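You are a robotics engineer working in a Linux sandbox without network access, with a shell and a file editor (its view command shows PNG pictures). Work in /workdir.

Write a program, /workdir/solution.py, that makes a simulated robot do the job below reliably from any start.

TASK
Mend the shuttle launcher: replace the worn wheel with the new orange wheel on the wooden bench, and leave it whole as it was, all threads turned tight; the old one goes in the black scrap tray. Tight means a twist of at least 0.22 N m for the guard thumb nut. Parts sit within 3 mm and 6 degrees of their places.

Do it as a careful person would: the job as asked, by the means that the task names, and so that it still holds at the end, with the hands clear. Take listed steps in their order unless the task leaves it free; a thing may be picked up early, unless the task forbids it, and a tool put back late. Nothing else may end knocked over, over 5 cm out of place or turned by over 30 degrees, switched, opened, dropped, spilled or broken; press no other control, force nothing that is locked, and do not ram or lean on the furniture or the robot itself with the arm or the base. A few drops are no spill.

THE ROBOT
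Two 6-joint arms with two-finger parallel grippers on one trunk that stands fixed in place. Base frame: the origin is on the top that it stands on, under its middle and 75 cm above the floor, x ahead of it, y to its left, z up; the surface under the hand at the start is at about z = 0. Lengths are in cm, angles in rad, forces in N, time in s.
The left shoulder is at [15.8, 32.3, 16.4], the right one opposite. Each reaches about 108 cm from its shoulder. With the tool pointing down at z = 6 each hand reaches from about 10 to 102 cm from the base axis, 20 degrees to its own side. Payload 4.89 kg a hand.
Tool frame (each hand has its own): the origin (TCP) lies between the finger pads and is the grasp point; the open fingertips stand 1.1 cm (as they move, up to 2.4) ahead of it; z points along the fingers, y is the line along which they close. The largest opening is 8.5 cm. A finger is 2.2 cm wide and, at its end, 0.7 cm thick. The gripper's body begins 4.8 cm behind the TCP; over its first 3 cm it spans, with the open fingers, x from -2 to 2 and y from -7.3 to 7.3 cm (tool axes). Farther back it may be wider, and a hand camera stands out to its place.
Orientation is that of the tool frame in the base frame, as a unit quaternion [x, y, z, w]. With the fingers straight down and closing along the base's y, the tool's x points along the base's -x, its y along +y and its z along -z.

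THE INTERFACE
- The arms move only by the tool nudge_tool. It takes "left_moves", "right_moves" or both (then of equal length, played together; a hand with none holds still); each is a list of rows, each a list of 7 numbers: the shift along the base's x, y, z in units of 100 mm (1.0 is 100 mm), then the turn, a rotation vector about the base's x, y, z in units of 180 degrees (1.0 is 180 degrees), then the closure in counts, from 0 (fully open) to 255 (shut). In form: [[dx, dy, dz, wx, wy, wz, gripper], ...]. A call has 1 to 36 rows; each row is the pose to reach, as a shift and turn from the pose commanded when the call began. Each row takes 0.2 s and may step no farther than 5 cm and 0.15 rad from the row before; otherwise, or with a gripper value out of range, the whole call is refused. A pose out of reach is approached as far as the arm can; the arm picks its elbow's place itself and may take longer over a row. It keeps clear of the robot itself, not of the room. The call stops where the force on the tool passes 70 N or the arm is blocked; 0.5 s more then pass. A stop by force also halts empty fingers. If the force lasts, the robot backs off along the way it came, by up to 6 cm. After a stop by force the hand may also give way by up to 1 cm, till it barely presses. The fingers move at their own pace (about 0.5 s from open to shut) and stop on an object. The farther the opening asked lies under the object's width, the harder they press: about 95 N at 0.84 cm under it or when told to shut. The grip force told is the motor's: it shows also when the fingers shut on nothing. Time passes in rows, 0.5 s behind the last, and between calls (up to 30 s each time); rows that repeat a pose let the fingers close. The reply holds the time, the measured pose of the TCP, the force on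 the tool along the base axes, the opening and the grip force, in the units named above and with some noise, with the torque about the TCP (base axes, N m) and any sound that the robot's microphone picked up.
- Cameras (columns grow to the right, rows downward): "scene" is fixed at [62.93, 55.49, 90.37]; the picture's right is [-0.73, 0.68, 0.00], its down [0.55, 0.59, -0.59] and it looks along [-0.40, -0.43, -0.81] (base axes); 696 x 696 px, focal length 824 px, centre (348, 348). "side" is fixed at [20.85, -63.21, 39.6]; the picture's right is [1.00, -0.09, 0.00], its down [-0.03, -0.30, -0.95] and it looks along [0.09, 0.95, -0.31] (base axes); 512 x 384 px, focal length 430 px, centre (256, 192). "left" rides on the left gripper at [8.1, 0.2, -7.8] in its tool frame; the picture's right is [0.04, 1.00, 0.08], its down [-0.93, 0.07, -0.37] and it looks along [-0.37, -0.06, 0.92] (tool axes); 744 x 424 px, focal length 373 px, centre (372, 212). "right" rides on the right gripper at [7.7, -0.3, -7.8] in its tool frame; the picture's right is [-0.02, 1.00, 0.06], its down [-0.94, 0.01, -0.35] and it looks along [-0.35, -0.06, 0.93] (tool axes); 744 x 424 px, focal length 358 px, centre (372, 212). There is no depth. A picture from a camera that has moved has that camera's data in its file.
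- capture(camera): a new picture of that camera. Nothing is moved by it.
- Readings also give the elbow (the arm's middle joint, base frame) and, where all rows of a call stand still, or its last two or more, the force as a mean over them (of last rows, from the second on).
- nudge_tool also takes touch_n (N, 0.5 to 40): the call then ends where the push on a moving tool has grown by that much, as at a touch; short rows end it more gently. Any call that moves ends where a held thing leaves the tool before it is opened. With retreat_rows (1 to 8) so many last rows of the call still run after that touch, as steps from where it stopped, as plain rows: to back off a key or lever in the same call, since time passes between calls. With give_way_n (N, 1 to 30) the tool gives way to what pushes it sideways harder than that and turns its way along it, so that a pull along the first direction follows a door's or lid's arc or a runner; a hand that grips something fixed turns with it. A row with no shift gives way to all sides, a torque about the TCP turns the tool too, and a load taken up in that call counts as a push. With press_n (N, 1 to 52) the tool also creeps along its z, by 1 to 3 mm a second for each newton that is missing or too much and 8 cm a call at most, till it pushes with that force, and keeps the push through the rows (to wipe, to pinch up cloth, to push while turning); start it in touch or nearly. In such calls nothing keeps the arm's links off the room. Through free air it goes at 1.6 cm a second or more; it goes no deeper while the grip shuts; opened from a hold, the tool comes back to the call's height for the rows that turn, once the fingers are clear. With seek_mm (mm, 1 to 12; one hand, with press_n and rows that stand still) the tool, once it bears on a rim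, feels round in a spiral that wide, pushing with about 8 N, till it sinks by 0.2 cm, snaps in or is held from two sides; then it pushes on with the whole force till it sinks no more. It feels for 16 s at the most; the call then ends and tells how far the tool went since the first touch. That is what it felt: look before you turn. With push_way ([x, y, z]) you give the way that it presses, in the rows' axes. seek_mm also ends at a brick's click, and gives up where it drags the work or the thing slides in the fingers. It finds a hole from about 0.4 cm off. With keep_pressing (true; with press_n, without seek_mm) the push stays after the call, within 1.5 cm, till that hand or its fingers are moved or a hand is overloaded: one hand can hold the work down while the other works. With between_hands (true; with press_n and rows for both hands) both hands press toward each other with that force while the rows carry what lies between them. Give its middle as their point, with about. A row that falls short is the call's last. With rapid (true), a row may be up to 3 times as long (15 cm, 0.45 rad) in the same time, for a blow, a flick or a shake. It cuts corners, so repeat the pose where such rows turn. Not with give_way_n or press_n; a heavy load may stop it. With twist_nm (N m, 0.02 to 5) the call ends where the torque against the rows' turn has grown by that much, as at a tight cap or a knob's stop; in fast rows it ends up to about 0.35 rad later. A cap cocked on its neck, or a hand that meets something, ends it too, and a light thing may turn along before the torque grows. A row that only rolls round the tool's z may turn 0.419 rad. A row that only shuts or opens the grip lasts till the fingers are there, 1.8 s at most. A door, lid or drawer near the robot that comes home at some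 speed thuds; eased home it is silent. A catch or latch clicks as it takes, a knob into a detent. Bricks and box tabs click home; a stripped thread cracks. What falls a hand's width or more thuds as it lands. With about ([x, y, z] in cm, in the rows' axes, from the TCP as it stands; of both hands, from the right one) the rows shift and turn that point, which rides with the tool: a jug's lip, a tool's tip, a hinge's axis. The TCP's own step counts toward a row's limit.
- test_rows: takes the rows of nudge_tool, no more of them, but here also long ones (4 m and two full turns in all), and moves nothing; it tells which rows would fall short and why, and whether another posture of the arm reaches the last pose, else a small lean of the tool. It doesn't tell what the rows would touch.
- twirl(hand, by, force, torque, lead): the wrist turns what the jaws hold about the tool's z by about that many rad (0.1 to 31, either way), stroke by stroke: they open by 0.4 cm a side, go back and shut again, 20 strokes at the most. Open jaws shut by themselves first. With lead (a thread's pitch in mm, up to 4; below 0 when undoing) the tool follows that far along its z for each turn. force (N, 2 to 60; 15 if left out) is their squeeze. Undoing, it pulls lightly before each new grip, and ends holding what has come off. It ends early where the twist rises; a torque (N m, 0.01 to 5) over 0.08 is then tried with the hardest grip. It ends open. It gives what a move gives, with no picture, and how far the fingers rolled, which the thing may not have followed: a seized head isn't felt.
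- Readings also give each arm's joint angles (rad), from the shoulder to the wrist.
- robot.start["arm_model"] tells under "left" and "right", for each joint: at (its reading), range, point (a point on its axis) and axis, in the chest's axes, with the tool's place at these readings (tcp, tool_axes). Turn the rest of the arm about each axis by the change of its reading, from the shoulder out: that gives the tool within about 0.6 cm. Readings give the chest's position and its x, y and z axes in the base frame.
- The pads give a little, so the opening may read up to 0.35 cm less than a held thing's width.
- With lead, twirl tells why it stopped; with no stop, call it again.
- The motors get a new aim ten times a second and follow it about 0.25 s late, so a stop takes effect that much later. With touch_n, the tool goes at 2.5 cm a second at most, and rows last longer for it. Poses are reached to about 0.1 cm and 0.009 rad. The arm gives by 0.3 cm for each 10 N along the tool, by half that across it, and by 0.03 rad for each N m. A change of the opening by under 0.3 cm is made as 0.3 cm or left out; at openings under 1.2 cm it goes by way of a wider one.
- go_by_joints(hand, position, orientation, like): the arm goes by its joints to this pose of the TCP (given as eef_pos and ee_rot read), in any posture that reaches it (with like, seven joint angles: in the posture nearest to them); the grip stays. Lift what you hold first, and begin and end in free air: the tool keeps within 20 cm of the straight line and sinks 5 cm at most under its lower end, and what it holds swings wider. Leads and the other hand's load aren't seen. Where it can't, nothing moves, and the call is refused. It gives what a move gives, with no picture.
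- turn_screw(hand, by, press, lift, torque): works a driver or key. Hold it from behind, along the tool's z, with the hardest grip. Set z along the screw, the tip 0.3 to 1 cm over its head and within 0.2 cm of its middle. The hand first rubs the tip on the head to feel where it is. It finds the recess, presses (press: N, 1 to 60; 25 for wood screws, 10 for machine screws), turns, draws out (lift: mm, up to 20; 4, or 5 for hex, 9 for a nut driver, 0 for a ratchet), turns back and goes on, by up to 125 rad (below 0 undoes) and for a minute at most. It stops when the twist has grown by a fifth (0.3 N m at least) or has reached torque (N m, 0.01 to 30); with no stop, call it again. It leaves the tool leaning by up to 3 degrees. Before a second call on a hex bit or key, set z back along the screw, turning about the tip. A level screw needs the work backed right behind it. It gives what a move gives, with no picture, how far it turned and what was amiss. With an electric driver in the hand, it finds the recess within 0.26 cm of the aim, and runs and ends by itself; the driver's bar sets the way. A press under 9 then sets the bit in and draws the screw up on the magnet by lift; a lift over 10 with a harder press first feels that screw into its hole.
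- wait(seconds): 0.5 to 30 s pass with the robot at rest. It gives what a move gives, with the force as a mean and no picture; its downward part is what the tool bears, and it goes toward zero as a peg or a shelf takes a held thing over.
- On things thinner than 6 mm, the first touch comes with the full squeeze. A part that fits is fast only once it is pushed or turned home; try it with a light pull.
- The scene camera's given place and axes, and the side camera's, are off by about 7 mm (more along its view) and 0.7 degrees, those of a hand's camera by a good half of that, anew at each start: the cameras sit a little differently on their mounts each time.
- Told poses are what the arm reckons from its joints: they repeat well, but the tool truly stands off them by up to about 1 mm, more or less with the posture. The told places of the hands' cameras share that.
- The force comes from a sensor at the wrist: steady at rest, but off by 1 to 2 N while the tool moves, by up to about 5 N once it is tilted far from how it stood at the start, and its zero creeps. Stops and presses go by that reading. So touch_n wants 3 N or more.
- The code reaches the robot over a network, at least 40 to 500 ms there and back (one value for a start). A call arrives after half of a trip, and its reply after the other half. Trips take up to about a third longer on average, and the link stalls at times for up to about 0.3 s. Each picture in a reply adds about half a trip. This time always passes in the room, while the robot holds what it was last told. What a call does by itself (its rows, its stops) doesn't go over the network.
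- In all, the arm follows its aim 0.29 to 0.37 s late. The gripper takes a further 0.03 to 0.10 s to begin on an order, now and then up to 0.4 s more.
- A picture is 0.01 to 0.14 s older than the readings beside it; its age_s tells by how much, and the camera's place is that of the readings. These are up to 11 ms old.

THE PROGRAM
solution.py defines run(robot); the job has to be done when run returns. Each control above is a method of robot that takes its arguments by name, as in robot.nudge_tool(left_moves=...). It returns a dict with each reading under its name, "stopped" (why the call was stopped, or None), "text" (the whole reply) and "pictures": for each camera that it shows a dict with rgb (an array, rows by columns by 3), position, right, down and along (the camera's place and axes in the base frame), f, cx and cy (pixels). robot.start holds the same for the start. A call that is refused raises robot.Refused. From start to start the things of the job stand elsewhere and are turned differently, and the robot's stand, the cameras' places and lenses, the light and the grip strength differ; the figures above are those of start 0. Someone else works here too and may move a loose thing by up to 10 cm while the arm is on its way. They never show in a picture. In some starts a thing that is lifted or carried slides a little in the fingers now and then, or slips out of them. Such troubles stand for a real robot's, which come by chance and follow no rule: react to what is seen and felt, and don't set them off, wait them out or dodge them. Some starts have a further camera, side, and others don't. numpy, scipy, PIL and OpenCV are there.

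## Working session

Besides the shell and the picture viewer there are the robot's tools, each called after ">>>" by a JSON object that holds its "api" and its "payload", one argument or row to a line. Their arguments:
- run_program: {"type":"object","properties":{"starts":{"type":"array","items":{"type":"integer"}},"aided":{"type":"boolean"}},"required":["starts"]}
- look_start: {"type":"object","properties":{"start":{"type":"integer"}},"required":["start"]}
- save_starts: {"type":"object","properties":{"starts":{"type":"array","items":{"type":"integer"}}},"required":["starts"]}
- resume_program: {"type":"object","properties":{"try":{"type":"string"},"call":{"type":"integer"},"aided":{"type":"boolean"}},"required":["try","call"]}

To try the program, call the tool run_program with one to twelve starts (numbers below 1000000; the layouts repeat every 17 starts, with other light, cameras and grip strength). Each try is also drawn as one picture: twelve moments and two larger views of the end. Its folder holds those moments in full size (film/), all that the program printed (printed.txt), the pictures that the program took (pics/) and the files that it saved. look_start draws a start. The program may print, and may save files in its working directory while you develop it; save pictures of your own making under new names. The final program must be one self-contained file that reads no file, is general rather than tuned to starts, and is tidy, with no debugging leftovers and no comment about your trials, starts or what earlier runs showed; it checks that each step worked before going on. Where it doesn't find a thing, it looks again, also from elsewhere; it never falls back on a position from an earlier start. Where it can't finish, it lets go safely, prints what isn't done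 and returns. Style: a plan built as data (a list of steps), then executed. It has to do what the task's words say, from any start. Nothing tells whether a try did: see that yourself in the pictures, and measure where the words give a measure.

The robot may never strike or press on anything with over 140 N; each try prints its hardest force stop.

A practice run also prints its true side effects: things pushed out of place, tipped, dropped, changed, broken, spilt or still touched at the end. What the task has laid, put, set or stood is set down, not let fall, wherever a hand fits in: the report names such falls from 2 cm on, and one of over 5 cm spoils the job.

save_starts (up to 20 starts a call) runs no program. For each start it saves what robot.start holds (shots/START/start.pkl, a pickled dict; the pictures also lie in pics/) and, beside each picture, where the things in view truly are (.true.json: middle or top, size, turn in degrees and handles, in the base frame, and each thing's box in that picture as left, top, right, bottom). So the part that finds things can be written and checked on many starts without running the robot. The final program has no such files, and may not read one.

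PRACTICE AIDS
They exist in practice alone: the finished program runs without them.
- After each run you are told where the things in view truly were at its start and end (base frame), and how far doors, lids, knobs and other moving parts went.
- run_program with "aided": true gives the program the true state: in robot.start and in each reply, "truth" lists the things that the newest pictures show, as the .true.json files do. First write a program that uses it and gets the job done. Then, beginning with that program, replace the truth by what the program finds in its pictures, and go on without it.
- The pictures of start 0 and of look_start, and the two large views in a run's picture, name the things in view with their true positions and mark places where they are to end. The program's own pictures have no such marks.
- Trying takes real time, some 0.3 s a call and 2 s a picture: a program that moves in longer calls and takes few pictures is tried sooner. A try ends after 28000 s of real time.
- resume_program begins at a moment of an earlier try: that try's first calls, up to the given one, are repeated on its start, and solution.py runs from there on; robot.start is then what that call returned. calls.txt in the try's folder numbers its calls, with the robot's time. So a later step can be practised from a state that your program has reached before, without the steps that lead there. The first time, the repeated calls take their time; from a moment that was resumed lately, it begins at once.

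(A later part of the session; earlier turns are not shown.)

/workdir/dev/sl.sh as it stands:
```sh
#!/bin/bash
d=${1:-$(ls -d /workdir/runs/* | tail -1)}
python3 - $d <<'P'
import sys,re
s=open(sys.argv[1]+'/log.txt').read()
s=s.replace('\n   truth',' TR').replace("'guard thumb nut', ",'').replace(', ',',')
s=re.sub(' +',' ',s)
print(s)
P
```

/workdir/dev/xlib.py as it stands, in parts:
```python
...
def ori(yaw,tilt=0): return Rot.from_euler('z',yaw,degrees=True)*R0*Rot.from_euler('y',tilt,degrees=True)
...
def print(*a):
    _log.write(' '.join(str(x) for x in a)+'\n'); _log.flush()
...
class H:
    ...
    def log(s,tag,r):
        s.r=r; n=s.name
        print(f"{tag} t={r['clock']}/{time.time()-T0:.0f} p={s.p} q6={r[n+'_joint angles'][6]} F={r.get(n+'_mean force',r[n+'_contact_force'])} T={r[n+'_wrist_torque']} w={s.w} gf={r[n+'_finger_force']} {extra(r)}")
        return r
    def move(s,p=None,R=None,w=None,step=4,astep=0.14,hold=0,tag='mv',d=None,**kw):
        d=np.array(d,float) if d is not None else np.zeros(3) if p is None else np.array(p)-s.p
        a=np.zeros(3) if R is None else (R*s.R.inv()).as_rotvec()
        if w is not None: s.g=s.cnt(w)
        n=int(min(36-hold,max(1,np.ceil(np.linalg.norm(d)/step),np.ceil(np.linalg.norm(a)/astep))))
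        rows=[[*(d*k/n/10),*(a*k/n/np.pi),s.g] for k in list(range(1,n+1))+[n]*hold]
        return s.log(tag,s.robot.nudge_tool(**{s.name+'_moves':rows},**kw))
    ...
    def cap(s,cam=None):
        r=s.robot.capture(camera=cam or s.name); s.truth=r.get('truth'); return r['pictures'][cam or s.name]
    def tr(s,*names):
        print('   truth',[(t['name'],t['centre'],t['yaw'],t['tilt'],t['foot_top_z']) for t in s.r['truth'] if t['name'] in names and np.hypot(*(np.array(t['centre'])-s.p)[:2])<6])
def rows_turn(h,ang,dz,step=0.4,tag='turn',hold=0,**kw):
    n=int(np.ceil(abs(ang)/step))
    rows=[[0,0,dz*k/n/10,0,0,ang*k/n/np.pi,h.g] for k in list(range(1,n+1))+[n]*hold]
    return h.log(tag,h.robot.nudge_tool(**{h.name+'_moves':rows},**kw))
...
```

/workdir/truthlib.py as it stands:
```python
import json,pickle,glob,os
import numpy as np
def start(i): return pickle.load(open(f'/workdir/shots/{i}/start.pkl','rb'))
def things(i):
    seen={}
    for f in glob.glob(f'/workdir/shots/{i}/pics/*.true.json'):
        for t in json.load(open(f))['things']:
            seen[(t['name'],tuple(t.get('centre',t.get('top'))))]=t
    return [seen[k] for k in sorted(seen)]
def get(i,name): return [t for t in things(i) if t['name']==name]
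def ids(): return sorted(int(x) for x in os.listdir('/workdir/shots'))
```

```bash
cd /workdir; dev/sl.sh | cut -c1-300
```

```text
off 0.5 t=301.5/26 p=[27.55 -1.8 15.08] q6=-0.792 F=[-3.3,0.8,-2.1] T=[-0.1,0.01,-0.02] w=3.85 gf=1.3 
mv t=303.2/28 p=[27.54 -1.75 14.95] q6=-0.791 F=[-0.9,0.2,-0.1] T=[-0.03,0.03,-0.03] w=3.85 gf=0.3 stopped in row 5 (right hand): TOUCH TR [([27.1,-1.8,12.5],-31.0,0,[11.7,13.3])]
off 0.3 t=304.0/28 p=[27.54 -1.89 15.22] q6=-0.791 F=[-0.9,0.2,0.1] T=[-0.14,0.0,0.01] w=3.85 gf=0.1 
mv t=307.9/31 p=[27.53 -1.85 13.65] q6=-0.791 F=[0.0,-0.1,0.3] T=[-0.02,-0.01,0.02] w=3.85 gf=0.1 TR [([27.1,-1.8,12.5],-31.0,0,[11.7,13.3])]
off 0.2 t=308.7/32 p=[27.36 -1.82 15.23] q6=-0.782 F=[0.2,0.0,0.2] T=[-0.04,0.03,0.01] w=3.85 gf=0.2 
mv t=312.6/34 p=[27.37 -1.84 13.57] q6=-0.782 F=[0.3,0.0,0.2] T=[-0.01,0.04,0.0] w=3.85 gf=0.3 TR [([27.1,-1.8,12.5],-31.0,0,[11.7,13.3])]
off 0.1 t=313.4/34 p=[27.22 -1.82 15.2 ] q6=-0.794 F=[0.0,0.3,-0.5] T=[-0.09,-0.01,0.0] w=3.85 gf=0.1 
mv t=317.3/36 p=[27.16 -1.83 13.61] q6=-0.792 F=[0.4,0.6,0.5] T=[-0.13,0.06,0.03] w=3.85 gf=0.1 TR [([27.1,-1.8,12.5],-31.0,0,[11.7,13.3])]
off -0.1 t=318.1/37 p=[27.05 -1.79 15.23] q6=-0.782 F=[0.3,0.4,-0.3] T=[-0.08,0.0,0.01] w=3.85 gf=0.1 
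mv t=322.0/39 p=[27.07 -1.75 13.58] q6=-0.78 F=[0.3,0.6,0.7] T=[-0.1,0.03,0.02] w=3.85 gf=0.0 TR [([27.1,-1.8,12.5],-31.0,0,[11.7,13.3])]
off -0.2 t=322.8/40 p=[26.97 -1.85 15.18] q6=-0.78 F=[0.2,0.7,-0.2] T=[-0.13,0.01,-0.01] w=3.85 gf=0.1 
mv t=326.7/42 p=[26.95 -1.84 13.58] q6=-0.78 F=[0.4,0.3,0.4] T=[-0.05,0.04,0.0] w=3.85 gf=0.2 TR [([27.1,-1.8,12.5],-31.0,0,[11.7,13.3])]
off 0 t=327.5/42 p=[27.11 -1.82 15.28] q6=-0.784 F=[0.0,0.2,-0.3] T=[-0.05,0.0,0.01] w=3.85 gf=0.0 
mv t=331.4/44 p=[27.08 -1.82 13.62] q6=-0.782 F=[0.1,0.4,0.5] T=[-0.04,0.02,0.02] w=3.85 gf=0.8 TR [([27.1,-1.8,12.5],-31.0,0,[11.7,13.3])]
press t=333.0/46 p=[27.08 -1.81 13.24] q6=-0.782 F=[-0.58,-0.57,3.64] T=[-0.12,0.07,0.0] w=3.85 gf=0.6 TR [([27.1,-1.8,12.5],-31.0,0,[11.7,13.3])]
turn t=334.3/48 p=[27.09 -1.81 13.24] q6=0.22 F=[-0.6,-1.0,6.4] T=[-0.05,0.02,0.08] w=3.85 gf=1.2 TR [([27.1,-1.8,12.5],-31.0,0,[11.7,13.3])]
turn t=335.5/50 p=[27.09 -1.81 13.22] q6=1.211 F=[-0.4,-0.7,6.7] T=[-0.12,0.06,0.09] w=3.85 gf=0.8 TR [([27.1,-1.8,12.5],-31.0,0,[11.7,13.3])]
turn t=336.9/52 p=[27.11 -1.83 13.24] q6=2.213 F=[0.3,-0.3,6.5] T=[-0.19,0.01,0.11] w=3.85 gf=0.5 TR [([27.1,-1.8,12.5],-31.0,0,[11.7,13.3])]
pull t=338.1/54 p=[27.12 -1.83 13.51] q6=2.213 F=[0.37,0.26,-0.11] T=[-0.06,0.02,-0.01] w=3.85 gf=0.3 TR [([27.1,-1.8,12.5],-31.0,0,[11.7,13.3])]
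mv t=339.4/55 p=[27.13 -1.84 13.33] q6=2.213 F=[0.16,0.61,-0.23] T=[-0.11,0.02,-0.01] w=3.85 gf=0.7 
mv t=340.2/55 p=[27.12 -1.84 13.33] q6=2.213 F=[0.16,0.58,-0.21] T=[-0.08,0.03,0.0] w=3.85 gf=0.6 
turn t=343.5/57 p=[27.11 -1.8 13.23] q6=-2.899 F=[-0.2,0.1,0.1] T=[-0.02,-0.05,0.01] w=3.85 gf=0.1 
mv t=344.5/58 p=[27.12 -1.83 13.31] q6=-2.897 F=[-0.26,-0.26,2.24] T=[-0.07,-0.02,-0.03] w=3.04 gf=28.4 
turn t=351.0/72 p=[27.12 -1.82 13.31] q6=2.904 F=[-0.4,-0.2,6.4] T=[-0.11,0.02,0.09] w=3.04 gf=28.2 TR [([27.1,-1.8,12.4],-3.0,0,[11.6,13.1])]
mv t=352.4/73 p=[27.12 -1.82 13.3 ] q6=2.906 F=[0.17,0.45,0.29] T=[-0.11,-0.01,0.0] w=3.92 gf=0.3 
row 1 steps farther than a row can; nothing moved
turn t=356.2/77 p=[27.06 -1.84 13.22] q6=-2.909 F=[-1.9,-0.9,3.9] T=[-0.16,-0.08,-0.06] w=3.92 gf=1.2 
mv t=357.4/79 p=[27.08 -1.84 13.31] q6=-2.906 F=[-0.22,-0.6,4.89] T=[-0.03,0.03,0.03] w=3.04 gf=31.8 
turn t=362.7/90 p=[27.13 -1.82 13.31] q6=2.885 F=[-0.8,-1.3,8.9] T=[-0.08,0.08,0.05] w=3.04 gf=31.8 TR [([27.1,-1.8,12.3],24.0,0,[11.5,13.0])]
mv t=364.1/92 p=[27.13 -1.82 13.3 ] q6=2.883 F=[0.35,0.39,0.04] T=[-0.09,0.02,-0.01] w=3.87 gf=0.1 
row 1 steps farther than a row can; nothing moved
turn t=368.0/96 p=[27.04 -1.83 13.22] q6=-2.887 F=[-2.1,-2.1,6.8] T=[-0.01,0.15,0.04] w=3.92 gf=0.7 
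mv t=369.1/98 p=[27.08 -1.84 13.32] q6=-2.892 F=[-1.31,-2.15,9.68] T=[-0.09,0.03,-0.04] w=2.99 gf=27.8 
turn t=375.1/110 p=[27.13 -1.79 13.33] q6=2.904 F=[-1.4,-1.8,12.4] T=[-0.01,-0.1,0.06] w=2.97 gf=24.1 TR [([27.1,-1.8,12.1],45.0,0,[11.4,12.9])]
mv t=376.6/111 p=[27.12 -1.79 13.33] q6=2.902 F=[-0.01,-0.15,0.39] T=[0.02,-0.04,0.01] w=3.96 gf=0.1 
row 1 steps farther than a row can; nothing moved
turn t=380.3/116 p=[27.01 -1.86 13.22] q6=-2.885 F=[-2.7,-1.7,8.5] T=[-0.04,0.09,-0.04] w=3.96 gf=1.2 
mv t=381.4/118 p=[27.1 -1.83 13.31] q6=-2.892 F=[-2.46,-2.67,11.72] T=[-0.06,0.05,0.05] w=2.97 gf=26.9 
turn t=385.0/124 p=[27.15 -1.8 13.35] q6=2.904 F=[-2.6,-2.6,14.7] T=[-0.09,0.01,0.06] w=2.97 gf=26.5 TR [([27.1,-1.8,12.0],74.0,0,[11.2,12.8])]
mv t=386.5/125 p=[27.14 -1.8 13.34] q6=2.902 F=[0.18,0.13,0.45] T=[0.0,-0.01,0.03] w=3.96 gf=0.1 
row 1 steps farther than a row can; nothing moved
turn t=390.2/130 p=[27.05 -1.89 13.2 ] q6=-2.89 F=[-4.1,-4.1,12.3] T=[-0.13,0.05,-0.09] w=4.0 gf=2.7 
mv t=391.5/132 p=[27.07 -1.83 13.33] q6=-2.897 F=[-2.67,-2.72,14.44] T=[-0.13,0.06,-0.07] w=2.97 gf=26.8 
turn t=402.7/154 p=[27.12 -1.81 13.33] q6=2.901 F=[-2.9,-2.6,17.2] T=[-0.15,0.06,0.04] w=2.97 gf=25.6 TR [([27.1,-1.8,11.9],104.0,0,[11.1,12.7])]
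mv t=404.2/156 p=[27.11 -1.82 13.33] q6=2.897 F=[0.25,0.62,0.23] T=[-0.1,0.03,0.03] w=3.96 gf=0.7 
row 1 steps farther than a row can; nothing moved
turn t=407.9/161 p=[27.16 -1.73 13.22] q6=-2.885 F=[0.6,-0.6,12.8] T=[-0.1,-0.07,-0.16] w=3.96 gf=1.5 
mv t=409.4/164 p=[27.16 -1.78 13.33] q6=-2.889 F=[-0.37,-0.73,14.87] T=[-0.14,0.08,-0.05] w=2.97 gf=26.5 
turn t=419.4/183 p=[27.16 -1.78 13.33] q6=2.904 F=[-0.6,-0.8,17.7] T=[-0.21,0.15,0.09] w=2.97 gf=26.6 TR [([27.1,-1.8,11.8],134.0,0,[11.0,12.6])]
mv t=420.9/185 p=[27.16 -1.78 13.33] q6=2.902 F=[0.56,0.29,-0.19] T=[-0.08,0.07,0.01] w=3.96 gf=0.0 
row 1 steps farther than a row can; nothing moved
turn t=425.2/191 p=[27.09 -1.76 13.24] q6=-2.883 F=[-2.6,-1.8,16.1] T=[-0.18,0.09,-0.07] w=3.72 gf=2.6 
mv t=426.4/194 p=[27.14 -1.79 13.31] q6=-2.889 F=[-2.76,-3.18,17.84] T=[-0.19,0.06,-0.04] w=2.97 gf=27.6 
turn t=434.1/209 p=[27.14 -1.78 13.31] q6=0.97 F=[-0.3,0.3,1.0] T=[-0.27,-0.06,0.0] w=2.97 gf=27.1 stopped in row 20 (right hand): the torque grew by the amount asked; the commanded pose is now the measured one TR [([27.1,-1.8,11.7],-85.0,0,[10.9,12.5])]
stopped in row 20 (right hand): the torque grew by the amount asked; the commanded pose is now the measured one
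mv t=435.2/210 p=[27.14 -1.78 13.31] q6=0.97 F=[-0.03,-0.03,0.02] T=[0.14,-0.08,0.05] w=2.97 gf=27.9 
turn t=436.2/212 p=[27.14 -1.78 13.31] q6=0.986 F=[-0.9,-1.1,0.6] T=[0.17,-0.15,0.06] w=2.97 gf=27.5 TR [([27.1,-1.8,11.7],-86.0,0,[10.9,12.5])]
turn t=437.3/214 p=[27.14 -1.78 13.31] q6=1.004 F=[0.1,0.0,-0.3] T=[0.0,-0.01,0.04] w=2.97 gf=27.9 TR [([27.1,-1.8,11.7],-87.0,0,[10.9,12.5])]
turn t=438.4/216 p=[27.14 -1.78 13.31] q6=1.014 F=[0.3,0.2,0.0] T=[-0.07,0.05,0.04] w=2.97 gf=27.4 TR [([27.1,-1.8,11.7],-88.0,0,[10.9,12.5])]
turn t=439.4/218 p=[27.14 -1.78 13.31] q6=1.033 F=[0.1,-0.1,0.3] T=[-0.06,-0.01,0.04] w=2.97 gf=27.6 TR [([27.1,-1.8,11.7],-89.0,0,[10.9,12.5])]
turn t=440.5/220 p=[27.14 -1.78 13.31] q6=1.044 F=[-0.1,0.2,0.2] T=[-0.08,-0.05,0.04] w=2.97 gf=27.1 TR [([27.1,-1.8,11.7],-89.0,0,[10.9,12.5])]
turn t=441.5/222 p=[27.14 -1.78 13.31] q6=1.058 F=[-0.1,0.2,0.4] T=[-0.09,-0.02,0.09] w=2.97 gf=27.1 TR [([27.1,-1.8,11.7],-90.0,0,[10.9,12.5])]
```

```bash
cd /workdir && cat > dev/x1.py <<'E'
def run(robot):
    h=H(robot,'right'); N='guard thumb nut'
    c=np.array([27.13,-1.81,0])
    h.move(c+(0.5,0,17.5))
    for off in (0.5,0.3,0.2,0.1,-0.1,-0.2,0):
        h.move(d=(0,0,15.0-h.p[2]),tag='up')
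        h.move(c+(off,0,15.0),R=ori(90),tag=f'off {off}',hold=1)
        h.move(d=(0,0,-1.3),step=0.1,touch_n=4); h.tr(N)
    h.move(hold=4,press_n=5,tag='press'); h.tr(N)
    for k in range(3):
        rows_turn(h,-1.0,0,press_n=5); h.tr(N)
    h.move(d=(0,0,0.3),hold=2,tag='pull'); h.tr(N)
    h.move(d=(0,0,-0.3),hold=2)
    for k in range(9):
        h.move(w=3.9)
        rows_turn(h,h.r['right_joint angles'][6]+2.9,0)
        h.move(w=2.6)
        r=rows_turn(h,-5.8,-0.115,twist_nm=0.25,step=0.4); h.tr(N)
        if r['stopped'] and h.p[2]<13.7: break
    print(r['stopped'])
    h.move(hold=1)
    for k in range(8): rows_turn(h,-0.04,0,hold=1); h.tr(N)
E
cat dev/xlib.py dev/x1.py > solution.py
```

```text
(no output)
```

>>> {"api": "resume_program", "payload": {
  "try": "005_start0",
  "call": 90,
  "aided": true
}}

```text
start 0: the program ran to its end; ended at 418 s after 65 calls; force stops 0; side effects: launcher nut is still touched; picture: runs/008_start0/film.png
truly, at the start (base frame, cm): wheel guard middle [27.6, 12.0, 11.6], turned -92.0 degrees; orange wheel middle [21.5, -10.5, 1.8], turned 129.0 degrees; wheel flange middle [27.9, 17.8, 7.4], turned -92.0 degrees; orange wheel middle [27.4, 6.2, 5.1], turned -92.0 degrees; wheel flange middle [27.4, 6.2, 7.4], turned -92.0 degrees; guard thumb nut middle [28.2, 25.8, 11.7], turned -92.0 degrees; guard thumb nut middle [27.1, -1.8, 11.7], turned -92.0 degrees; worn wheel middle [27.9, 17.8, 5.1], turned -92.0 degrees; black scrap tray top [26.1, 37.2, 0.4], turned -90.0 degrees; leaflet middle [60.3, 20.2, 12.5], turned -79.0 degrees; light switch rocker middle [78.5, 60.1, 44.3], turned to 7.0 degrees (shut -7.0, open 7.0); scrap tray middle [26.1, 37.2, 1.4], turned -90.0 degrees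; thread spool middle [28.1, -23.6, 2.6], turned 106.0 degrees; spool cap middle [35.5, -26.4, 0.8], turned 80.0 degrees
truly, at the end (base frame, cm): wheel guard middle [27.6, 12.0, 11.6], turned -92.0 degrees; orange wheel middle [21.5, -10.5, 1.8], turned 129.0 degrees; wheel flange middle [27.9, 17.8, 7.4], turned -92.0 degrees; orange wheel middle [27.4, 6.2, 5.1], turned -92.0 degrees; wheel flange middle [27.4, 6.2, 7.4], turned -92.0 degrees; guard thumb nut middle [28.2, 25.8, 11.7], turned -92.0 degrees; guard thumb nut middle [27.1, -1.8, 11.7], turned -31.0 degrees; worn wheel middle [27.9, 17.8, 5.1], turned -92.0 degrees; black scrap tray top [26.1, 37.2, 0.4], turned -90.0 degrees; thread spool middle [28.1, -23.6, 2.6], turned 106.0 degrees; spool cap middle [35.5, -26.4, 0.8], turned 80.0 degrees; bronze ring middle [31.8, -33.2, 0.4], turned 81.0 degrees; hand wheel middle [43.6, -31.1, 1.5], turned 93.0 degrees; spool seat middle [23.2, -36.8, 0.5], turned 58.0 degrees; leaflet middle [60.3, 20.2, 12.5], turned -79.0 degrees; light switch rocker middle [78.5, 60.1, 44.3], turned to 7.0 degrees (shut -7.0, open 7.0)
truly, parts that move: light switch rocker turns from -7 (shut) to 7 (open) degrees: 7 at the start, 7 to 7 on the way, 7 at the end
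```

```bash
cd /workdir; dev/sl.sh | grep -v '^up' | cut -c1-300
```

```text
mv t=308.6/8 p=[27.58 -1.86 17.46] q6=-0.789 F=[0.2,0.3,-0.1] T=[-0.05,0.04,0.0] w=3.04 gf=36.5 
off 0.5 t=310.5/10 p=[27.63 -1.83 15.03] q6=-0.798 F=[0.1,0.2,0.3] T=[-0.06,0.01,0.0] w=3.04 gf=36.6 
mv t=312.5/12 p=[27.64 -1.83 14.59] q6=-0.798 F=[-0.1,-0.1,0.6] T=[-0.02,-0.02,0.0] w=3.04 gf=36.7 stopped in row 7 (right hand): TOUCH TR [([27.6,-1.8,12.7],60.0,0,[12.0,13.5])]
off 0.3 t=314.4/14 p=[27.39 -1.74 14.98] q6=-0.787 F=[0.0,0.4,-0.2] T=[-0.07,-0.01,0.01] w=3.04 gf=36.5 
mv t=316.4/16 p=[27.42 -1.77 14.59] q6=-0.787 F=[0.4,0.3,1.0] T=[-0.04,0.02,0.03] w=3.04 gf=37.0 stopped in row 7 (right hand): TOUCH TR [([27.4,-1.8,12.7],60.0,0,[12.0,13.5])]
off 0.2 t=318.3/17 p=[27.27 -1.77 15.02] q6=-0.782 F=[0.4,0.3,-0.5] T=[-0.06,0.01,0.04] w=3.04 gf=36.9 
mv t=320.3/19 p=[27.16 -1.81 14.51] q6=-0.784 F=[-2.1,2.3,-0.2] T=[-0.06,0.02,-0.01] w=3.04 gf=36.6 stopped in row 6 (right hand): TOUCH TR [([27.1,-1.8,12.6],58.0,0,[11.9,13.4])]
off 0.1 t=322.2/21 p=[27.19 -1.82 14.98] q6=-0.792 F=[0.0,0.0,-0.3] T=[-0.01,-0.01,0.01] w=3.04 gf=36.5 
mv t=324.2/23 p=[27.16 -1.79 14.37] q6=-0.791 F=[-0.8,1.2,0.8] T=[-0.03,0.11,0.0] w=3.04 gf=37.4 stopped in row 8 (right hand): TOUCH TR [([27.1,-1.8,12.5],58.0,0,[11.7,13.3])]
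off -0.1 t=326.1/24 p=[26.99 -1.76 14.95] q6=-0.782 F=[0.5,0.0,-0.4] T=[-0.03,0.07,0.03] w=3.04 gf=36.7 
mv t=328.1/26 p=[27.11 -1.75 14.5 ] q6=-0.78 F=[6.0,1.3,-0.5] T=[-0.1,0.21,0.01] w=3.08 gf=37.6 stopped in row 7 (right hand): TOUCH TR [([27.1,-1.8,12.5],58.0,0,[11.7,13.3])]
off -0.2 t=330.1/28 p=[26.91 -1.84 15. ] q6=-0.784 F=[0.6,0.5,-0.5] T=[-0.12,0.09,0.0] w=3.08 gf=37.6 
mv t=331.9/29 p=[26.89 -1.82 14.74] q6=-0.784 F=[0.0,0.7,0.2] T=[-0.11,0.02,0.01] w=3.08 gf=37.5 stopped in row 6 (right hand): TOUCH TR [([26.9,-1.9,12.7],58.0,0,[12.0,13.5])]
off 0 t=333.8/31 p=[27.2 -1.76 14.99] q6=-0.778 F=[0.1,0.1,0.0] T=[-0.03,0.0,0.01] w=3.08 gf=37.6 
mv t=335.6/33 p=[27.15 -1.79 14.54] q6=-0.778 F=[0.3,0.6,0.5] T=[-0.08,0.01,0.0] w=3.04 gf=37.4 stopped in row 7 (right hand): TOUCH TR [([27.1,-1.8,12.5],56.0,0,[11.7,13.3])]
press t=337.3/34 p=[27.15 -1.79 14.54] q6=-0.778 F=[-0.37,-0.58,4.87] T=[-0.07,0.05,0.01] w=3.04 gf=36.6 TR [([27.1,-1.8,12.5],56.0,0,[11.7,13.3])]
turn t=338.5/35 p=[27.13 -1.79 14.52] q6=0.218 F=[-0.1,0.0,3.3] T=[-0.05,0.01,0.02] w=3.04 gf=36.8 TR [([27.1,-1.8,12.5],-1.0,0,[11.7,13.2])]
turn t=339.8/36 p=[27.12 -1.78 14.5 ] q6=1.22 F=[-2.9,2.4,5.7] T=[-0.14,0.03,0.03] w=3.04 gf=36.9 TR [([27.1,-1.8,12.5],-59.0,0,[11.7,13.2])]
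turn t=341.1/38 p=[27.13 -1.79 14.5 ] q6=2.218 F=[-3.2,1.5,2.1] T=[0.1,-0.16,0.01] w=3.04 gf=37.7 TR [([27.1,-1.8,12.4],-116.0,0,[11.7,13.2])]
pull t=342.4/39 p=[27.13 -1.79 14.5 ] q6=2.22 F=[-1.91,3.15,-2.53] T=[0.07,-0.26,0.02] w=3.04 gf=37.2 TR [([27.1,-1.8,12.4],-116.0,0,[11.7,13.2])]
mv t=343.6/40 p=[27.13 -1.78 14.5 ] q6=2.22 F=[-2.83,2.04,2.73] T=[0.05,-0.17,0.01] w=3.04 gf=36.9 
mv t=345.1/41 p=[27.13 -1.78 14.49] q6=2.222 F=[0.22,0.22,-0.05] T=[-0.01,0.04,0.0] w=3.96 gf=0.0 
turn t=348.4/43 p=[27.19 -1.81 14.31] q6=-2.902 F=[0.1,0.3,0.5] T=[-0.07,0.0,0.0] w=3.92 gf=0.1 
mv t=349.4/44 p=[27.17 -1.77 14.32] q6=-2.901 F=[-0.69,1.26,0.64] T=[-0.05,-0.06,0.01] w=3.04 gf=36.7 
turn t=353.1/48 p=[27.14 -1.77 14.21] q6=2.904 F=[-2.6,3.2,0.2] T=[-0.08,-0.04,0.03] w=3.04 gf=36.6 TR [([27.1,-1.8,12.3],-89.0,0,[11.5,13.1])]
mv t=354.5/49 p=[27.13 -1.77 14.21] q6=2.908 F=[-0.07,0.34,0.25] T=[-0.04,0.01,0.02] w=3.96 gf=0.0 
turn t=358.2/50 p=[27.18 -1.84 14.27] q6=-2.908 F=[0.2,0.1,0.3] T=[-0.01,0.03,0.01] w=3.96 gf=0.6 
mv t=359.2/51 p=[27.16 -1.8 14.29] q6=-2.906 F=[-0.28,0.79,1.13] T=[-0.03,0.03,0.02] w=3.08 gf=36.8 
turn t=362.9/55 p=[27.13 -1.77 14.16] q6=2.896 F=[-2.2,3.0,3.4] T=[-0.09,-0.01,0.02] w=3.08 gf=36.8 TR [([27.1,-1.8,12.2],-62.0,0,[11.4,13.0])]
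mv t=364.4/56 p=[27.13 -1.77 14.15] q6=2.899 F=[0.14,0.39,0.34] T=[-0.03,0.0,0.0] w=3.96 gf=0.1 
turn t=368.0/58 p=[27.16 -1.83 14.11] q6=-2.908 F=[-0.1,0.5,0.1] T=[-0.11,-0.04,0.0] w=3.96 gf=0.1 
mv t=369.1/59 p=[27.15 -1.79 14.13] q6=-2.906 F=[-0.22,1.36,0.68] T=[-0.07,0.02,-0.01] w=3.04 gf=37.1 
turn t=372.7/63 p=[27.13 -1.79 14. ] q6=2.894 F=[0.1,1.0,0.1] T=[-0.09,-0.02,0.02] w=3.04 gf=36.7 TR [([27.1,-1.8,12.1],-34.0,0,[11.3,12.8])]
mv t=373.8/63 p=[27.13 -1.79 14. ] q6=2.894 F=[0.17,0.59,-0.08] T=[-0.12,0.01,0.0] w=3.96 gf=0.1 
turn t=377.4/65 p=[27.19 -1.81 13.97] q6=-2.902 F=[0.2,0.1,0.1] T=[-0.04,0.0,0.01] w=3.92 gf=0.1 
mv t=378.5/66 p=[27.17 -1.77 13.99] q6=-2.901 F=[-0.17,0.95,0.14] T=[0.06,0.05,0.03] w=3.04 gf=36.4 
turn t=382.1/70 p=[27.17 -1.76 13.87] q6=2.902 F=[-2.0,2.8,0.0] T=[-0.08,-0.01,0.01] w=3.04 gf=36.4 TR [([27.1,-1.8,12.0],-7.0,0,[11.2,12.7])]
mv t=383.2/71 p=[27.18 -1.77 13.87] q6=2.899 F=[-0.3,0.64,0.06] T=[-0.02,-0.02,0.0] w=3.92 gf=0.0 
turn t=386.8/73 p=[27.17 -1.84 13.91] q6=-2.904 F=[0.2,0.4,0.3] T=[-0.09,-0.01,0.02] w=3.92 gf=0.1 
mv t=387.9/74 p=[27.15 -1.79 13.93] q6=-2.896 F=[-0.23,1.58,0.25] T=[-0.08,0.0,0.03] w=3.04 gf=35.8 
turn t=391.5/78 p=[27.14 -1.79 13.83] q6=2.899 F=[0.0,0.3,0.2] T=[-0.04,-0.03,-0.01] w=3.04 gf=36.0 TR [([27.1,-1.8,11.8],20.0,0,[11.1,12.6])]
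mv t=392.6/79 p=[27.14 -1.79 13.83] q6=2.899 F=[-0.21,0.28,0.06] T=[-0.06,-0.05,0.01] w=3.92 gf=0.2 
turn t=396.2/81 p=[27.17 -1.84 13.78] q6=-2.901 F=[0.1,0.5,0.1] T=[-0.08,0.01,0.01] w=3.92 gf=0.0 
mv t=397.3/82 p=[27.15 -1.78 13.79] q6=-2.902 F=[-0.44,2.24,0.53] T=[-0.04,0.05,0.02] w=2.99 gf=27.2 
turn t=400.9/87 p=[27.15 -1.78 13.68] q6=2.908 F=[-1.1,0.2,0.2] T=[-0.14,-0.06,0.04] w=2.99 gf=27.0 TR [([27.1,-1.8,11.7],46.0,0,[11.0,12.5])]
mv t=402.0/88 p=[27.2 -1.85 13.66] q6=2.897 F=[-0.12,0.27,0.37] T=[-0.06,0.01,0.02] w=3.87 gf=0.2 
turn t=405.7/90 p=[27.14 -1.84 13.67] q6=-2.899 F=[0.3,0.1,0.0] T=[-0.06,0.05,0.0] w=3.87 gf=0.0 
mv t=406.8/91 p=[27.13 -1.8 13.69] q6=-2.89 F=[-0.22,1.48,0.2] T=[-0.03,0.02,-0.01] w=2.97 gf=27.2 
turn t=408.3/93 p=[27.15 -1.8 13.67] q6=-1.669 F=[-1.3,-0.8,2.1] T=[-0.09,0.02,-0.38] w=2.97 gf=27.7 stopped in row 5 (right hand): the torque grew by the amount asked; the commanded pose is now the measured one TR [([27.1,-1.8,11.7],-25.0,0,[10.9,12.5])]
stopped in row 5 (right hand): the torque grew by the amount asked; the commanded pose is now the measured one
mv t=409.3/95 p=[27.15 -1.8 13.67] q6=-1.676 F=[0.45,0.15,0.18] T=[-0.21,0.09,-0.13] w=2.97 gf=27.3 
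turn t=410.4/97 p=[27.13 -1.79 13.67] q6=-1.648 F=[0.6,0.9,-0.4] T=[0.0,0.0,0.3] w=2.97 gf=26.9 TR [([27.1,-1.8,11.7],-25.0,0,[10.9,12.5])]
turn t=411.4/98 p=[27.13 -1.79 13.67] q6=-1.613 F=[-0.1,0.3,0.1] T=[-0.02,-0.04,0.31] w=2.97 gf=27.1 TR [([27.1,-1.8,11.7],-26.0,0,[10.9,12.5])]
turn t=412.5/100 p=[27.12 -1.76 13.67] q6=-1.576 F=[-0.6,-0.3,1.0] T=[0.03,-0.12,0.39] w=2.99 gf=27.8 TR [([27.1,-1.8,11.7],-27.0,0,[10.9,12.5])]
turn t=413.5/102 p=[27.11 -1.75 13.67] q6=-1.534 F=[-0.2,-0.7,1.1] T=[0.02,0.0,0.45] w=2.99 gf=27.7 TR [([27.1,-1.8,11.7],-29.0,0,[10.9,12.5])]
turn t=414.6/104 p=[27.1 -1.74 13.67] q6=-1.497 F=[1.6,1.2,-0.2] T=[0.0,0.02,0.48] w=2.99 gf=29.7 TR [([27.1,-1.8,11.7],-30.0,0,[10.9,12.5])]
turn t=415.6/105 p=[27.1 -1.73 13.66] q6=-1.454 F=[1.1,1.9,-0.4] T=[-0.09,0.0,0.37] w=3.04 gf=30.5 TR [([27.1,-1.8,11.7],-30.0,0,[10.9,12.5])]
turn t=416.7/107 p=[27.13 -1.77 13.66] q6=-1.417 F=[1.2,1.7,-0.1] T=[-0.14,0.16,0.32] w=3.04 gf=31.4 TR [([27.1,-1.8,11.7],-30.0,0,[10.9,12.5])]
turn t=417.8/109 p=[27.13 -1.76 13.66] q6=-1.372 F=[-0.3,-0.2,1.7] T=[-0.13,0.15,0.39] w=3.04 gf=33.1 TR [([27.1,-1.8,11.7],-31.0,0,[10.9,12.5])]
```

```bash
cd /workdir && cat > dev/kin.py <<'E'
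import numpy as np
UP = np.array([0.0, 0.0, 1.0])
SIDE = {"right": 1.0, "left": -1.0}
LIM = np.array([[-2.967, 2.967], [-1.658, 1.954], [0.035, 2.862], [-1.151, 4.764], [-2.967, 2.967], [-3.054, 3.054]])
def frames(hand, q):
    s = SIDE[hand]
    th = s*q[0]
    u = np.array([np.cos(th), np.sin(th), 0]); n = s*np.array([-np.sin(th), np.cos(th), 0])
    v = lambda a: np.sin(a)*u+np.cos(a)*UP
    S = np.array([6, -42*s, 16.4])
    E = S+42.5*v(q[1]); W = E+39.2*v(q[1]+q[2])
    ph = q[1]+q[2]-q[3]
    a = v(ph+np.pi/2)
    W3 = W+13.4*n+10*a
    z = -v(ph)*np.sin(q[4])+n*np.cos(q[4])
    x = -np.cos(q[5])*a-s*np.sin(q[5])*np.cross(z, a)
    return dict(S=S, E=E, W=W, W3=W3, n=n, a=a, p=W3+24.2*z, R=np.column_stack([x, np.cross(z, x), z]))
def ik(hand, p, R):
    s = SIDE[hand]; z = R[:, 2]
    d = p-24.2*z-np.array([6, -42*s, 16.4])
    L = np.hypot(d[0], d[1])
    if L < 13.5: return None
    th = np.arctan2(d[1], d[0])-s*np.arcsin(13.4/L)
    u = np.array([np.cos(th), np.sin(th), 0]); n = s*np.array([-np.sin(th), np.cos(th), 0])
    q5 = np.arccos(z@n)
    ph = np.arctan2(-z@u, -z[2])
    a = np.cos(ph)*u-np.sin(ph)*UP
    r, h = (d-10*a)@u, (d-10*a)[2]
    c = (r*r+h*h-42.5**2-39.2**2)/(2*42.5*39.2)
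    if abs(c) > 1: return None
    q3 = np.arccos(c)
    q2 = np.arctan2(r, h)-np.arctan2(39.2*np.sin(q3), 42.5+39.2*c)
    q6 = np.arctan2(-s*R[:, 0]@np.cross(z, a), -R[:, 0]@a)
    return np.array([s*th, q2, q3, q2+q3-ph, q5, q6])
def caps(hand, q):
    f = frames(hand, q); S, E, W, W3, n, a, p, R = (f[k] for k in ('S', 'E', 'W', 'W3', 'n', 'a', 'p', 'R'))
    e1 = (E-S)/42.5; e2 = (W-E)/39.2; x, y, z = R.T
    return {'base': (S-10*UP, S+2*UP, 6), 'housing': (S+3.8*n, S+15.8*n, 6), 'upper': (S+13.8*n, S+13.8*n+40*e1, 5),
            'elbow': (E+2.7*n, E+14.7*n, 5.5), 'fore': (E+.7*n+e2, E+.7*n+39*e2, 3.8), 'w1': (W-1.3*n, W+12.7*n, 4),
            'w2': (W+13.4*n-a, W3+a, 4), 'w3': (W3-2*z, W3+6*z, 4), 'palm': (W3+6*z, p-10*z, 3.8),
            'knuckle': (p-6.3*z-5.3*y, p-6.3*z+5.3*y, 2), 'f1': (p-6*z+5.3*y, p+4.6*y, 1.2), 'f2': (p-6*z-5.3*y, p-4.6*y, 1.2),
            'cam': (p-12*z+3*x, p-9*z+8.4*x, 2)}
def segdist(p1, q1, p2, q2):
    d1, d2, r = q1-p1, q2-p2, p1-p2
    dot = lambda a, b: (a*b).sum(-1)
    a, e, f, c, b = dot(d1, d1)+1e-9, dot(d2, d2)+1e-9, dot(d2, r), dot(d1, r), dot(d1, d2)
    s = np.clip((b*f-c*e)/(a*e-b*b+1e-9), 0, 1)
    t = np.clip((b*s+f)/e, 0, 1)
    s = np.clip((b*t-c)/a, 0, 1)
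    return np.linalg.norm(r+s[..., None]*d1-t[..., None]*d2, axis=-1)
def q6of(j): return np.delete(np.array(j, float), 2)
E
cat > dev/pole.py <<'E'
import sys; sys.path[:0]=['/workdir','/workdir/dev']
from truthlib import *
from kin import *
from scipy.optimize import least_squares
from scipy.spatial.transform import Rotation as Rot
def proj(c,P):
    d=np.asarray(P)-c['position']; z=d@c['along']
    return np.stack([c['cx']+c['f']*(d@c['right'])/z,c['cy']+c['f']*(d@c['down'])/z],-1)
for i in (0,2,5,7):
    d=start(i)
    for h in SIDE:
        q=q6of(d[h+'_joint angles']); f=frames(h,q)
        print(np.round(f['p']-d[h+'_eef_pos'],2),round(np.abs(f['R']-Rot.from_quat(d[h+'_ee_rot']).as_matrix()).max(),3),np.round(ik(h,f['p'],f['R'])-q,3))
k=696/600
obs={0:[(362,165),(398,10)],2:[(372,465),(295,10)],6:[(100,280),(10,60)],16:[(80,310),(0,130)],15:[(488,520),(553,10)],12:[(260,555),(0,350)],5:[(225,565),(0,305)],3:[(555,220),(598,100)]}
def res(x):
    o=[]
    for i,pts in obs.items():
        c=start(i)['pictures']['scene']
        a,b=proj(c,[[x[0],x[1],12],[x[2],x[3],45]])
        t=(b-a)/np.linalg.norm(b-a)
        for p in pts: e=np.array(p)*k-a; o.append(e[0]*t[1]-e[1]*t[0])
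    return o
r=least_squares(res,[0,0,-5,0]); print(r.x,np.round(r.fun))
import cv2
ims=[]
for i,cam in ((2,'scene'),(6,'scene'),(12,'side'),(0,'side'),(14,'scene'),(7,'scene')):
    d=start(i); c=d['pictures'][cam]; im=c['rgb'][...,::-1].copy()
    L=[(np.array([r.x[0],r.x[1],12]),np.array([r.x[2],r.x[3],45]),2),(np.array([0,0,0.]),np.array([0,0,6.]),5)]
    for h in SIDE: L+=list(caps(h,q6of(d[h+'_joint angles'])).values())
    for a,b,rad in L:
        if min((a-c['position'])@c['along'],(b-c['position'])@c['along'])<10: continue
        pts=[]
        for e in (a,b):
            t=np.linspace(0,6.28,30)[:,None]
            pts.append(proj(c,e+rad*(np.cos(t)*c['right']+np.sin(t)*c['down'])))
        cv2.polylines(im,[cv2.convexHull(np.concatenate(pts).astype(np.int32))],True,(0,255,0),1)
    o=np.zeros((696,696,3),np.uint8); o[:im.shape[0],:im.shape[1]]=im; ims.append(o)
cv2.imwrite('v/a.jpg',np.vstack([np.hstack(ims[:3]),np.hstack(ims[3:])]))
E
python3 dev/pole.py
```

```text
[ 0.06 -0.03  0.03] 0.001 [ 0. -0.  0. -0.  0.  0.]
[-0.03 -0.04  0.01] 0.0 [ 0. -0. -0. -0.  0.  0.]
[-0.02  0.04 -0.  ] 0.001 [ 0.  0. -0. -0.  0. -0.]
[ 0.01 -0.    0.02] 0.001 [-4.089e+00  7.240e-01  3.180e-01  1.044e+00 -1.000e-03 -4.089e+00]
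[ 0.05 -0.05 -0.05] 0.001 [ 0.  0.  0.  0.  0. -0.]
[ 0.04 -0.01 -0.01] 0.0 [-4.248  0.789  0.273  1.062 -0.    -4.248]
[-0.04  0.03  0.  ] 0.002 [0. 0. 0. 0. 0. 0.]
[-0.04  0.04  0.04] 0.001 [ 0.  0. -0. -0.  0.  0.]
[ 0.39908641  0.08413381 -7.8540984  -0.43542719] [-12.  -8.  -1.   6.  18.  17.  -9. -20.  -9.   2.  -1. -12.   4.  27.
   3.  29.]
```

View /workdir/v/a.jpg

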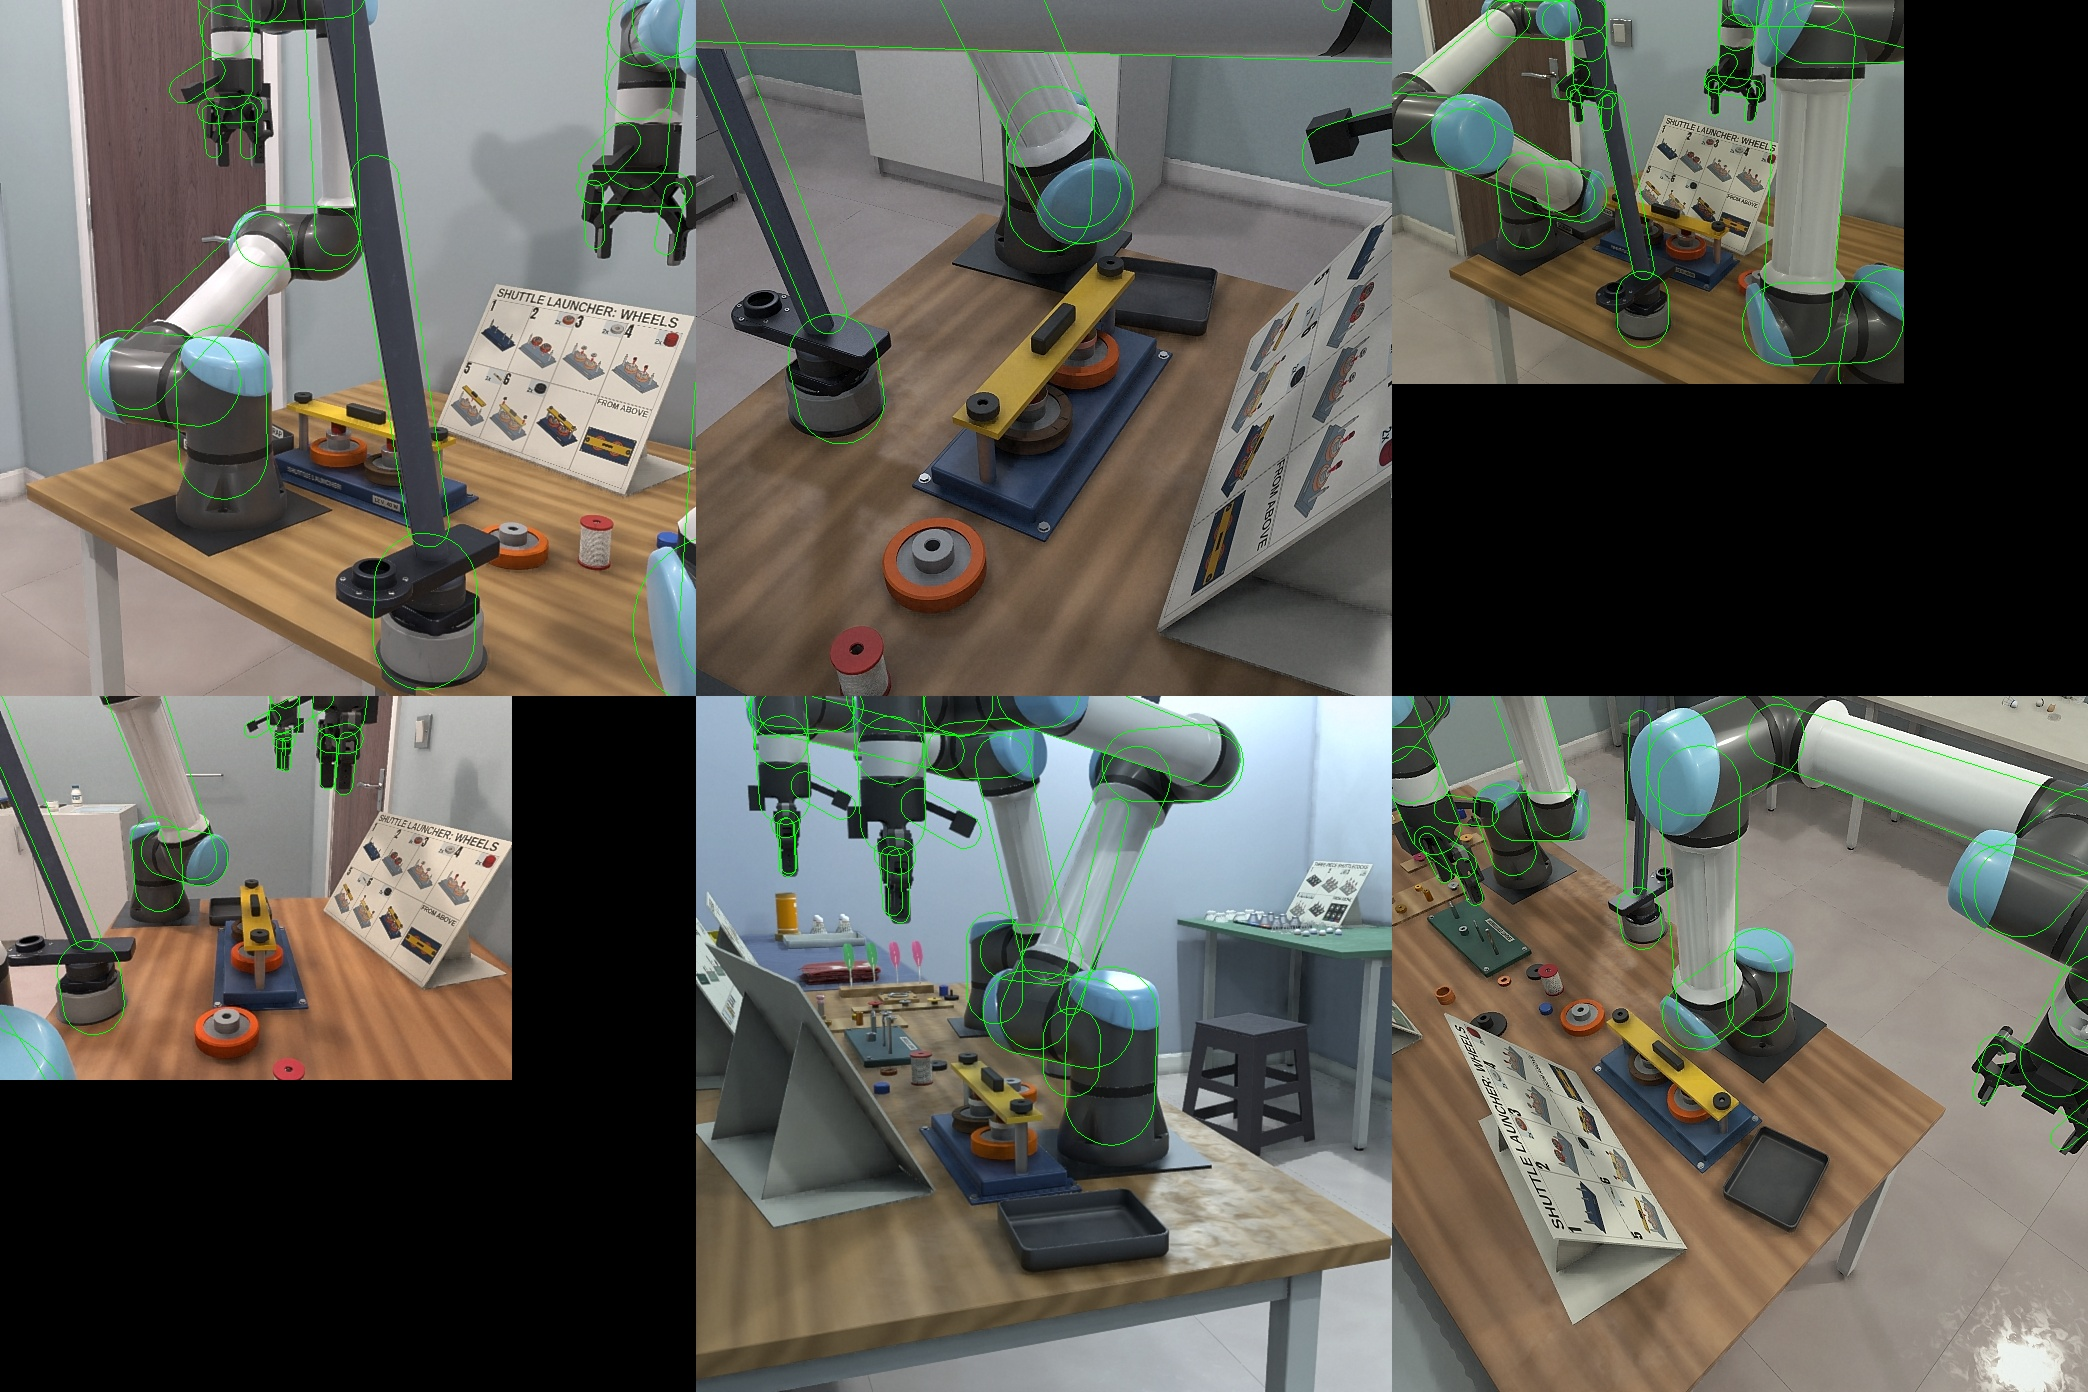

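```bash
cd /workdir && cat > dev/x1.py <<'E'
import re
def probe(robot,h,A,B):
    (pa,ya,ta),(pb,yb,tb)=A,B
    poses=[(pa+(pb-pa)*k,ori(ya+(yb-ya)*k,ta+(tb-ta)*k)) for k in np.linspace(0,1,35)]
    poses=[(pa+[0,0,15],poses[0][1])]+poses
    rows=[[*((p-h.p)/10),*((R*h.R.inv()).as_rotvec()/np.pi),h.g] for p,R in poses]
    try: t=robot.test_rows(**{h.name+'_moves':rows})['text']
    except robot.Refused as e: t='refused '+str(e)
    return dict(hand=h.name,poses=[(p,R.as_matrix()) for p,R in poses],text=t,w=h.w,ql=h.r['left_joint angles'],qr=h.r['right_joint angles'],A=A,B=B)
def run(robot):
    L=H(robot,'left'); Rr=H(robot,'right'); rng=np.random.default_rng(0); out=[]
    def byj(h,q):
        f=frames(h.name,np.array(q))
        try: h.log('byj',robot.go_by_joints(hand=h.name,position=list(f['p']),orientation=list(Rot.from_matrix(f['R']).as_quat()),like=list(np.insert(q,2,0)))); print(h.r[h.name+'_joint angles'])
        except robot.Refused as e: print('refused',e)
    byj(L,[0.35,-0.3,0.8,0.5,1.571,0.35]); L.cap('scene')
    byj(L,[-0.6,-0.3,1.6,1.3,1.571,-0.6])
    U=rng.uniform
    for w in (8.5,4.5):
        L.move(w=w)
        for k in range(500):
            y,t=U(-120,180),U(-35,45)*(k%3>0)
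            pb=np.array([U(12,24),U(20,70),U(3,22)])
            out.append(probe(robot,L,(pb+[U(12,18),0,U(0,6)],y,t),(pb,y,t)))
    byj(L,[0.35,-0.3,0.8,0.5,1.571,0.35])
    Rr.r=L.r
    for w in (8.5,4.5):
        Rr.move(w=w)
        for k in range(500):
            y,t=U(-110,170),U(-35,45)*(k%3>0)
            pb=np.array([U(0,18),U(-15,55),U(3,22)])
            out.append(probe(robot,Rr,(pb+[U(12,18),U(-6,3),U(0,6)],y,t),(pb,y,t)))
    pickle.dump(out,open('probe.pkl','wb'))
E
cat dev/xlib.py dev/kin.py dev/x1.py > solution.py
```

```text
(no output)
```

>>> {"api": "run_program", "payload": {
  "starts": [5],
  "aided": true
}}

```text
start 5: the program ran to its end; ended at 928 s after 2008 calls; force stops 0; side effects: none; picture: runs/009_start5/film.png
truly, at the start (base frame, cm): wheel guard middle [23.8, 38.2, 10.8], turned -93.0 degrees; orange wheel middle [9.2, 17.2, 1.6], turned 147.0 degrees; wheel flange middle [24.1, 43.7, 6.8], turned -93.0 degrees; orange wheel middle [23.5, 32.7, 4.7], turned -93.0 degrees; wheel flange middle [23.5, 32.7, 6.8], turned -93.0 degrees; guard thumb nut middle [24.5, 51.3, 11.0], turned -93.0 degrees; guard thumb nut middle [23.1, 25.1, 11.0], turned -93.0 degrees; worn wheel middle [24.1, 43.7, 4.7], turned -93.0 degrees; black scrap tray top [23.6, 65.1, 0.2], turned -75.0 degrees; scrap tray middle [23.6, 65.1, 1.2], turned -75.0 degrees; hand wheel middle [37.5, -2.0, 1.4], turned 65.0 degrees; thread spool middle [24.1, 5.3, 2.4], turned 32.0 degrees; spool cap middle [29.6, 0.8, 0.6], turned 110.0 degrees; leaflet middle [49.4, 32.6, 12.2], turned -83.0 degrees; bronze ring middle [27.3, -12.7, 0.2], turned 126.0 degrees; cork chuck middle [40.1, -20.4, 1.2], turned 39.0 degrees
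truly, at the end (base frame, cm): wheel guard middle [23.8, 38.2, 10.8], turned -93.0 degrees; orange wheel middle [9.2, 17.2, 1.6], turned 147.0 degrees; wheel flange middle [24.1, 43.7, 6.8], turned -93.0 degrees; orange wheel middle [23.5, 32.7, 4.7], turned -93.0 degrees; wheel flange middle [23.5, 32.7, 6.8], turned -93.0 degrees; guard thumb nut middle [24.5, 51.3, 11.0], turned -93.0 degrees; guard thumb nut middle [23.1, 25.1, 11.0], turned -93.0 degrees; worn wheel middle [24.1, 43.7, 4.7], turned -93.0 degrees; black scrap tray top [23.6, 65.1, 0.2], turned -75.0 degrees; hand wheel middle [37.5, -2.0, 1.4], turned 65.0 degrees; thread spool middle [24.1, 5.3, 2.4], turned 32.0 degrees; spool cap middle [29.6, 0.8, 0.6], turned 110.0 degrees; leaflet middle [49.4, 32.6, 12.2], turned -83.0 degrees; bronze ring middle [27.3, -12.7, 0.2], turned 126.0 degrees; cork chuck middle [40.1, -20.4, 1.2], turned 39.0 degrees; leaflet middle [53.5, -26.9, 12.2], turned -109.0 degrees
```

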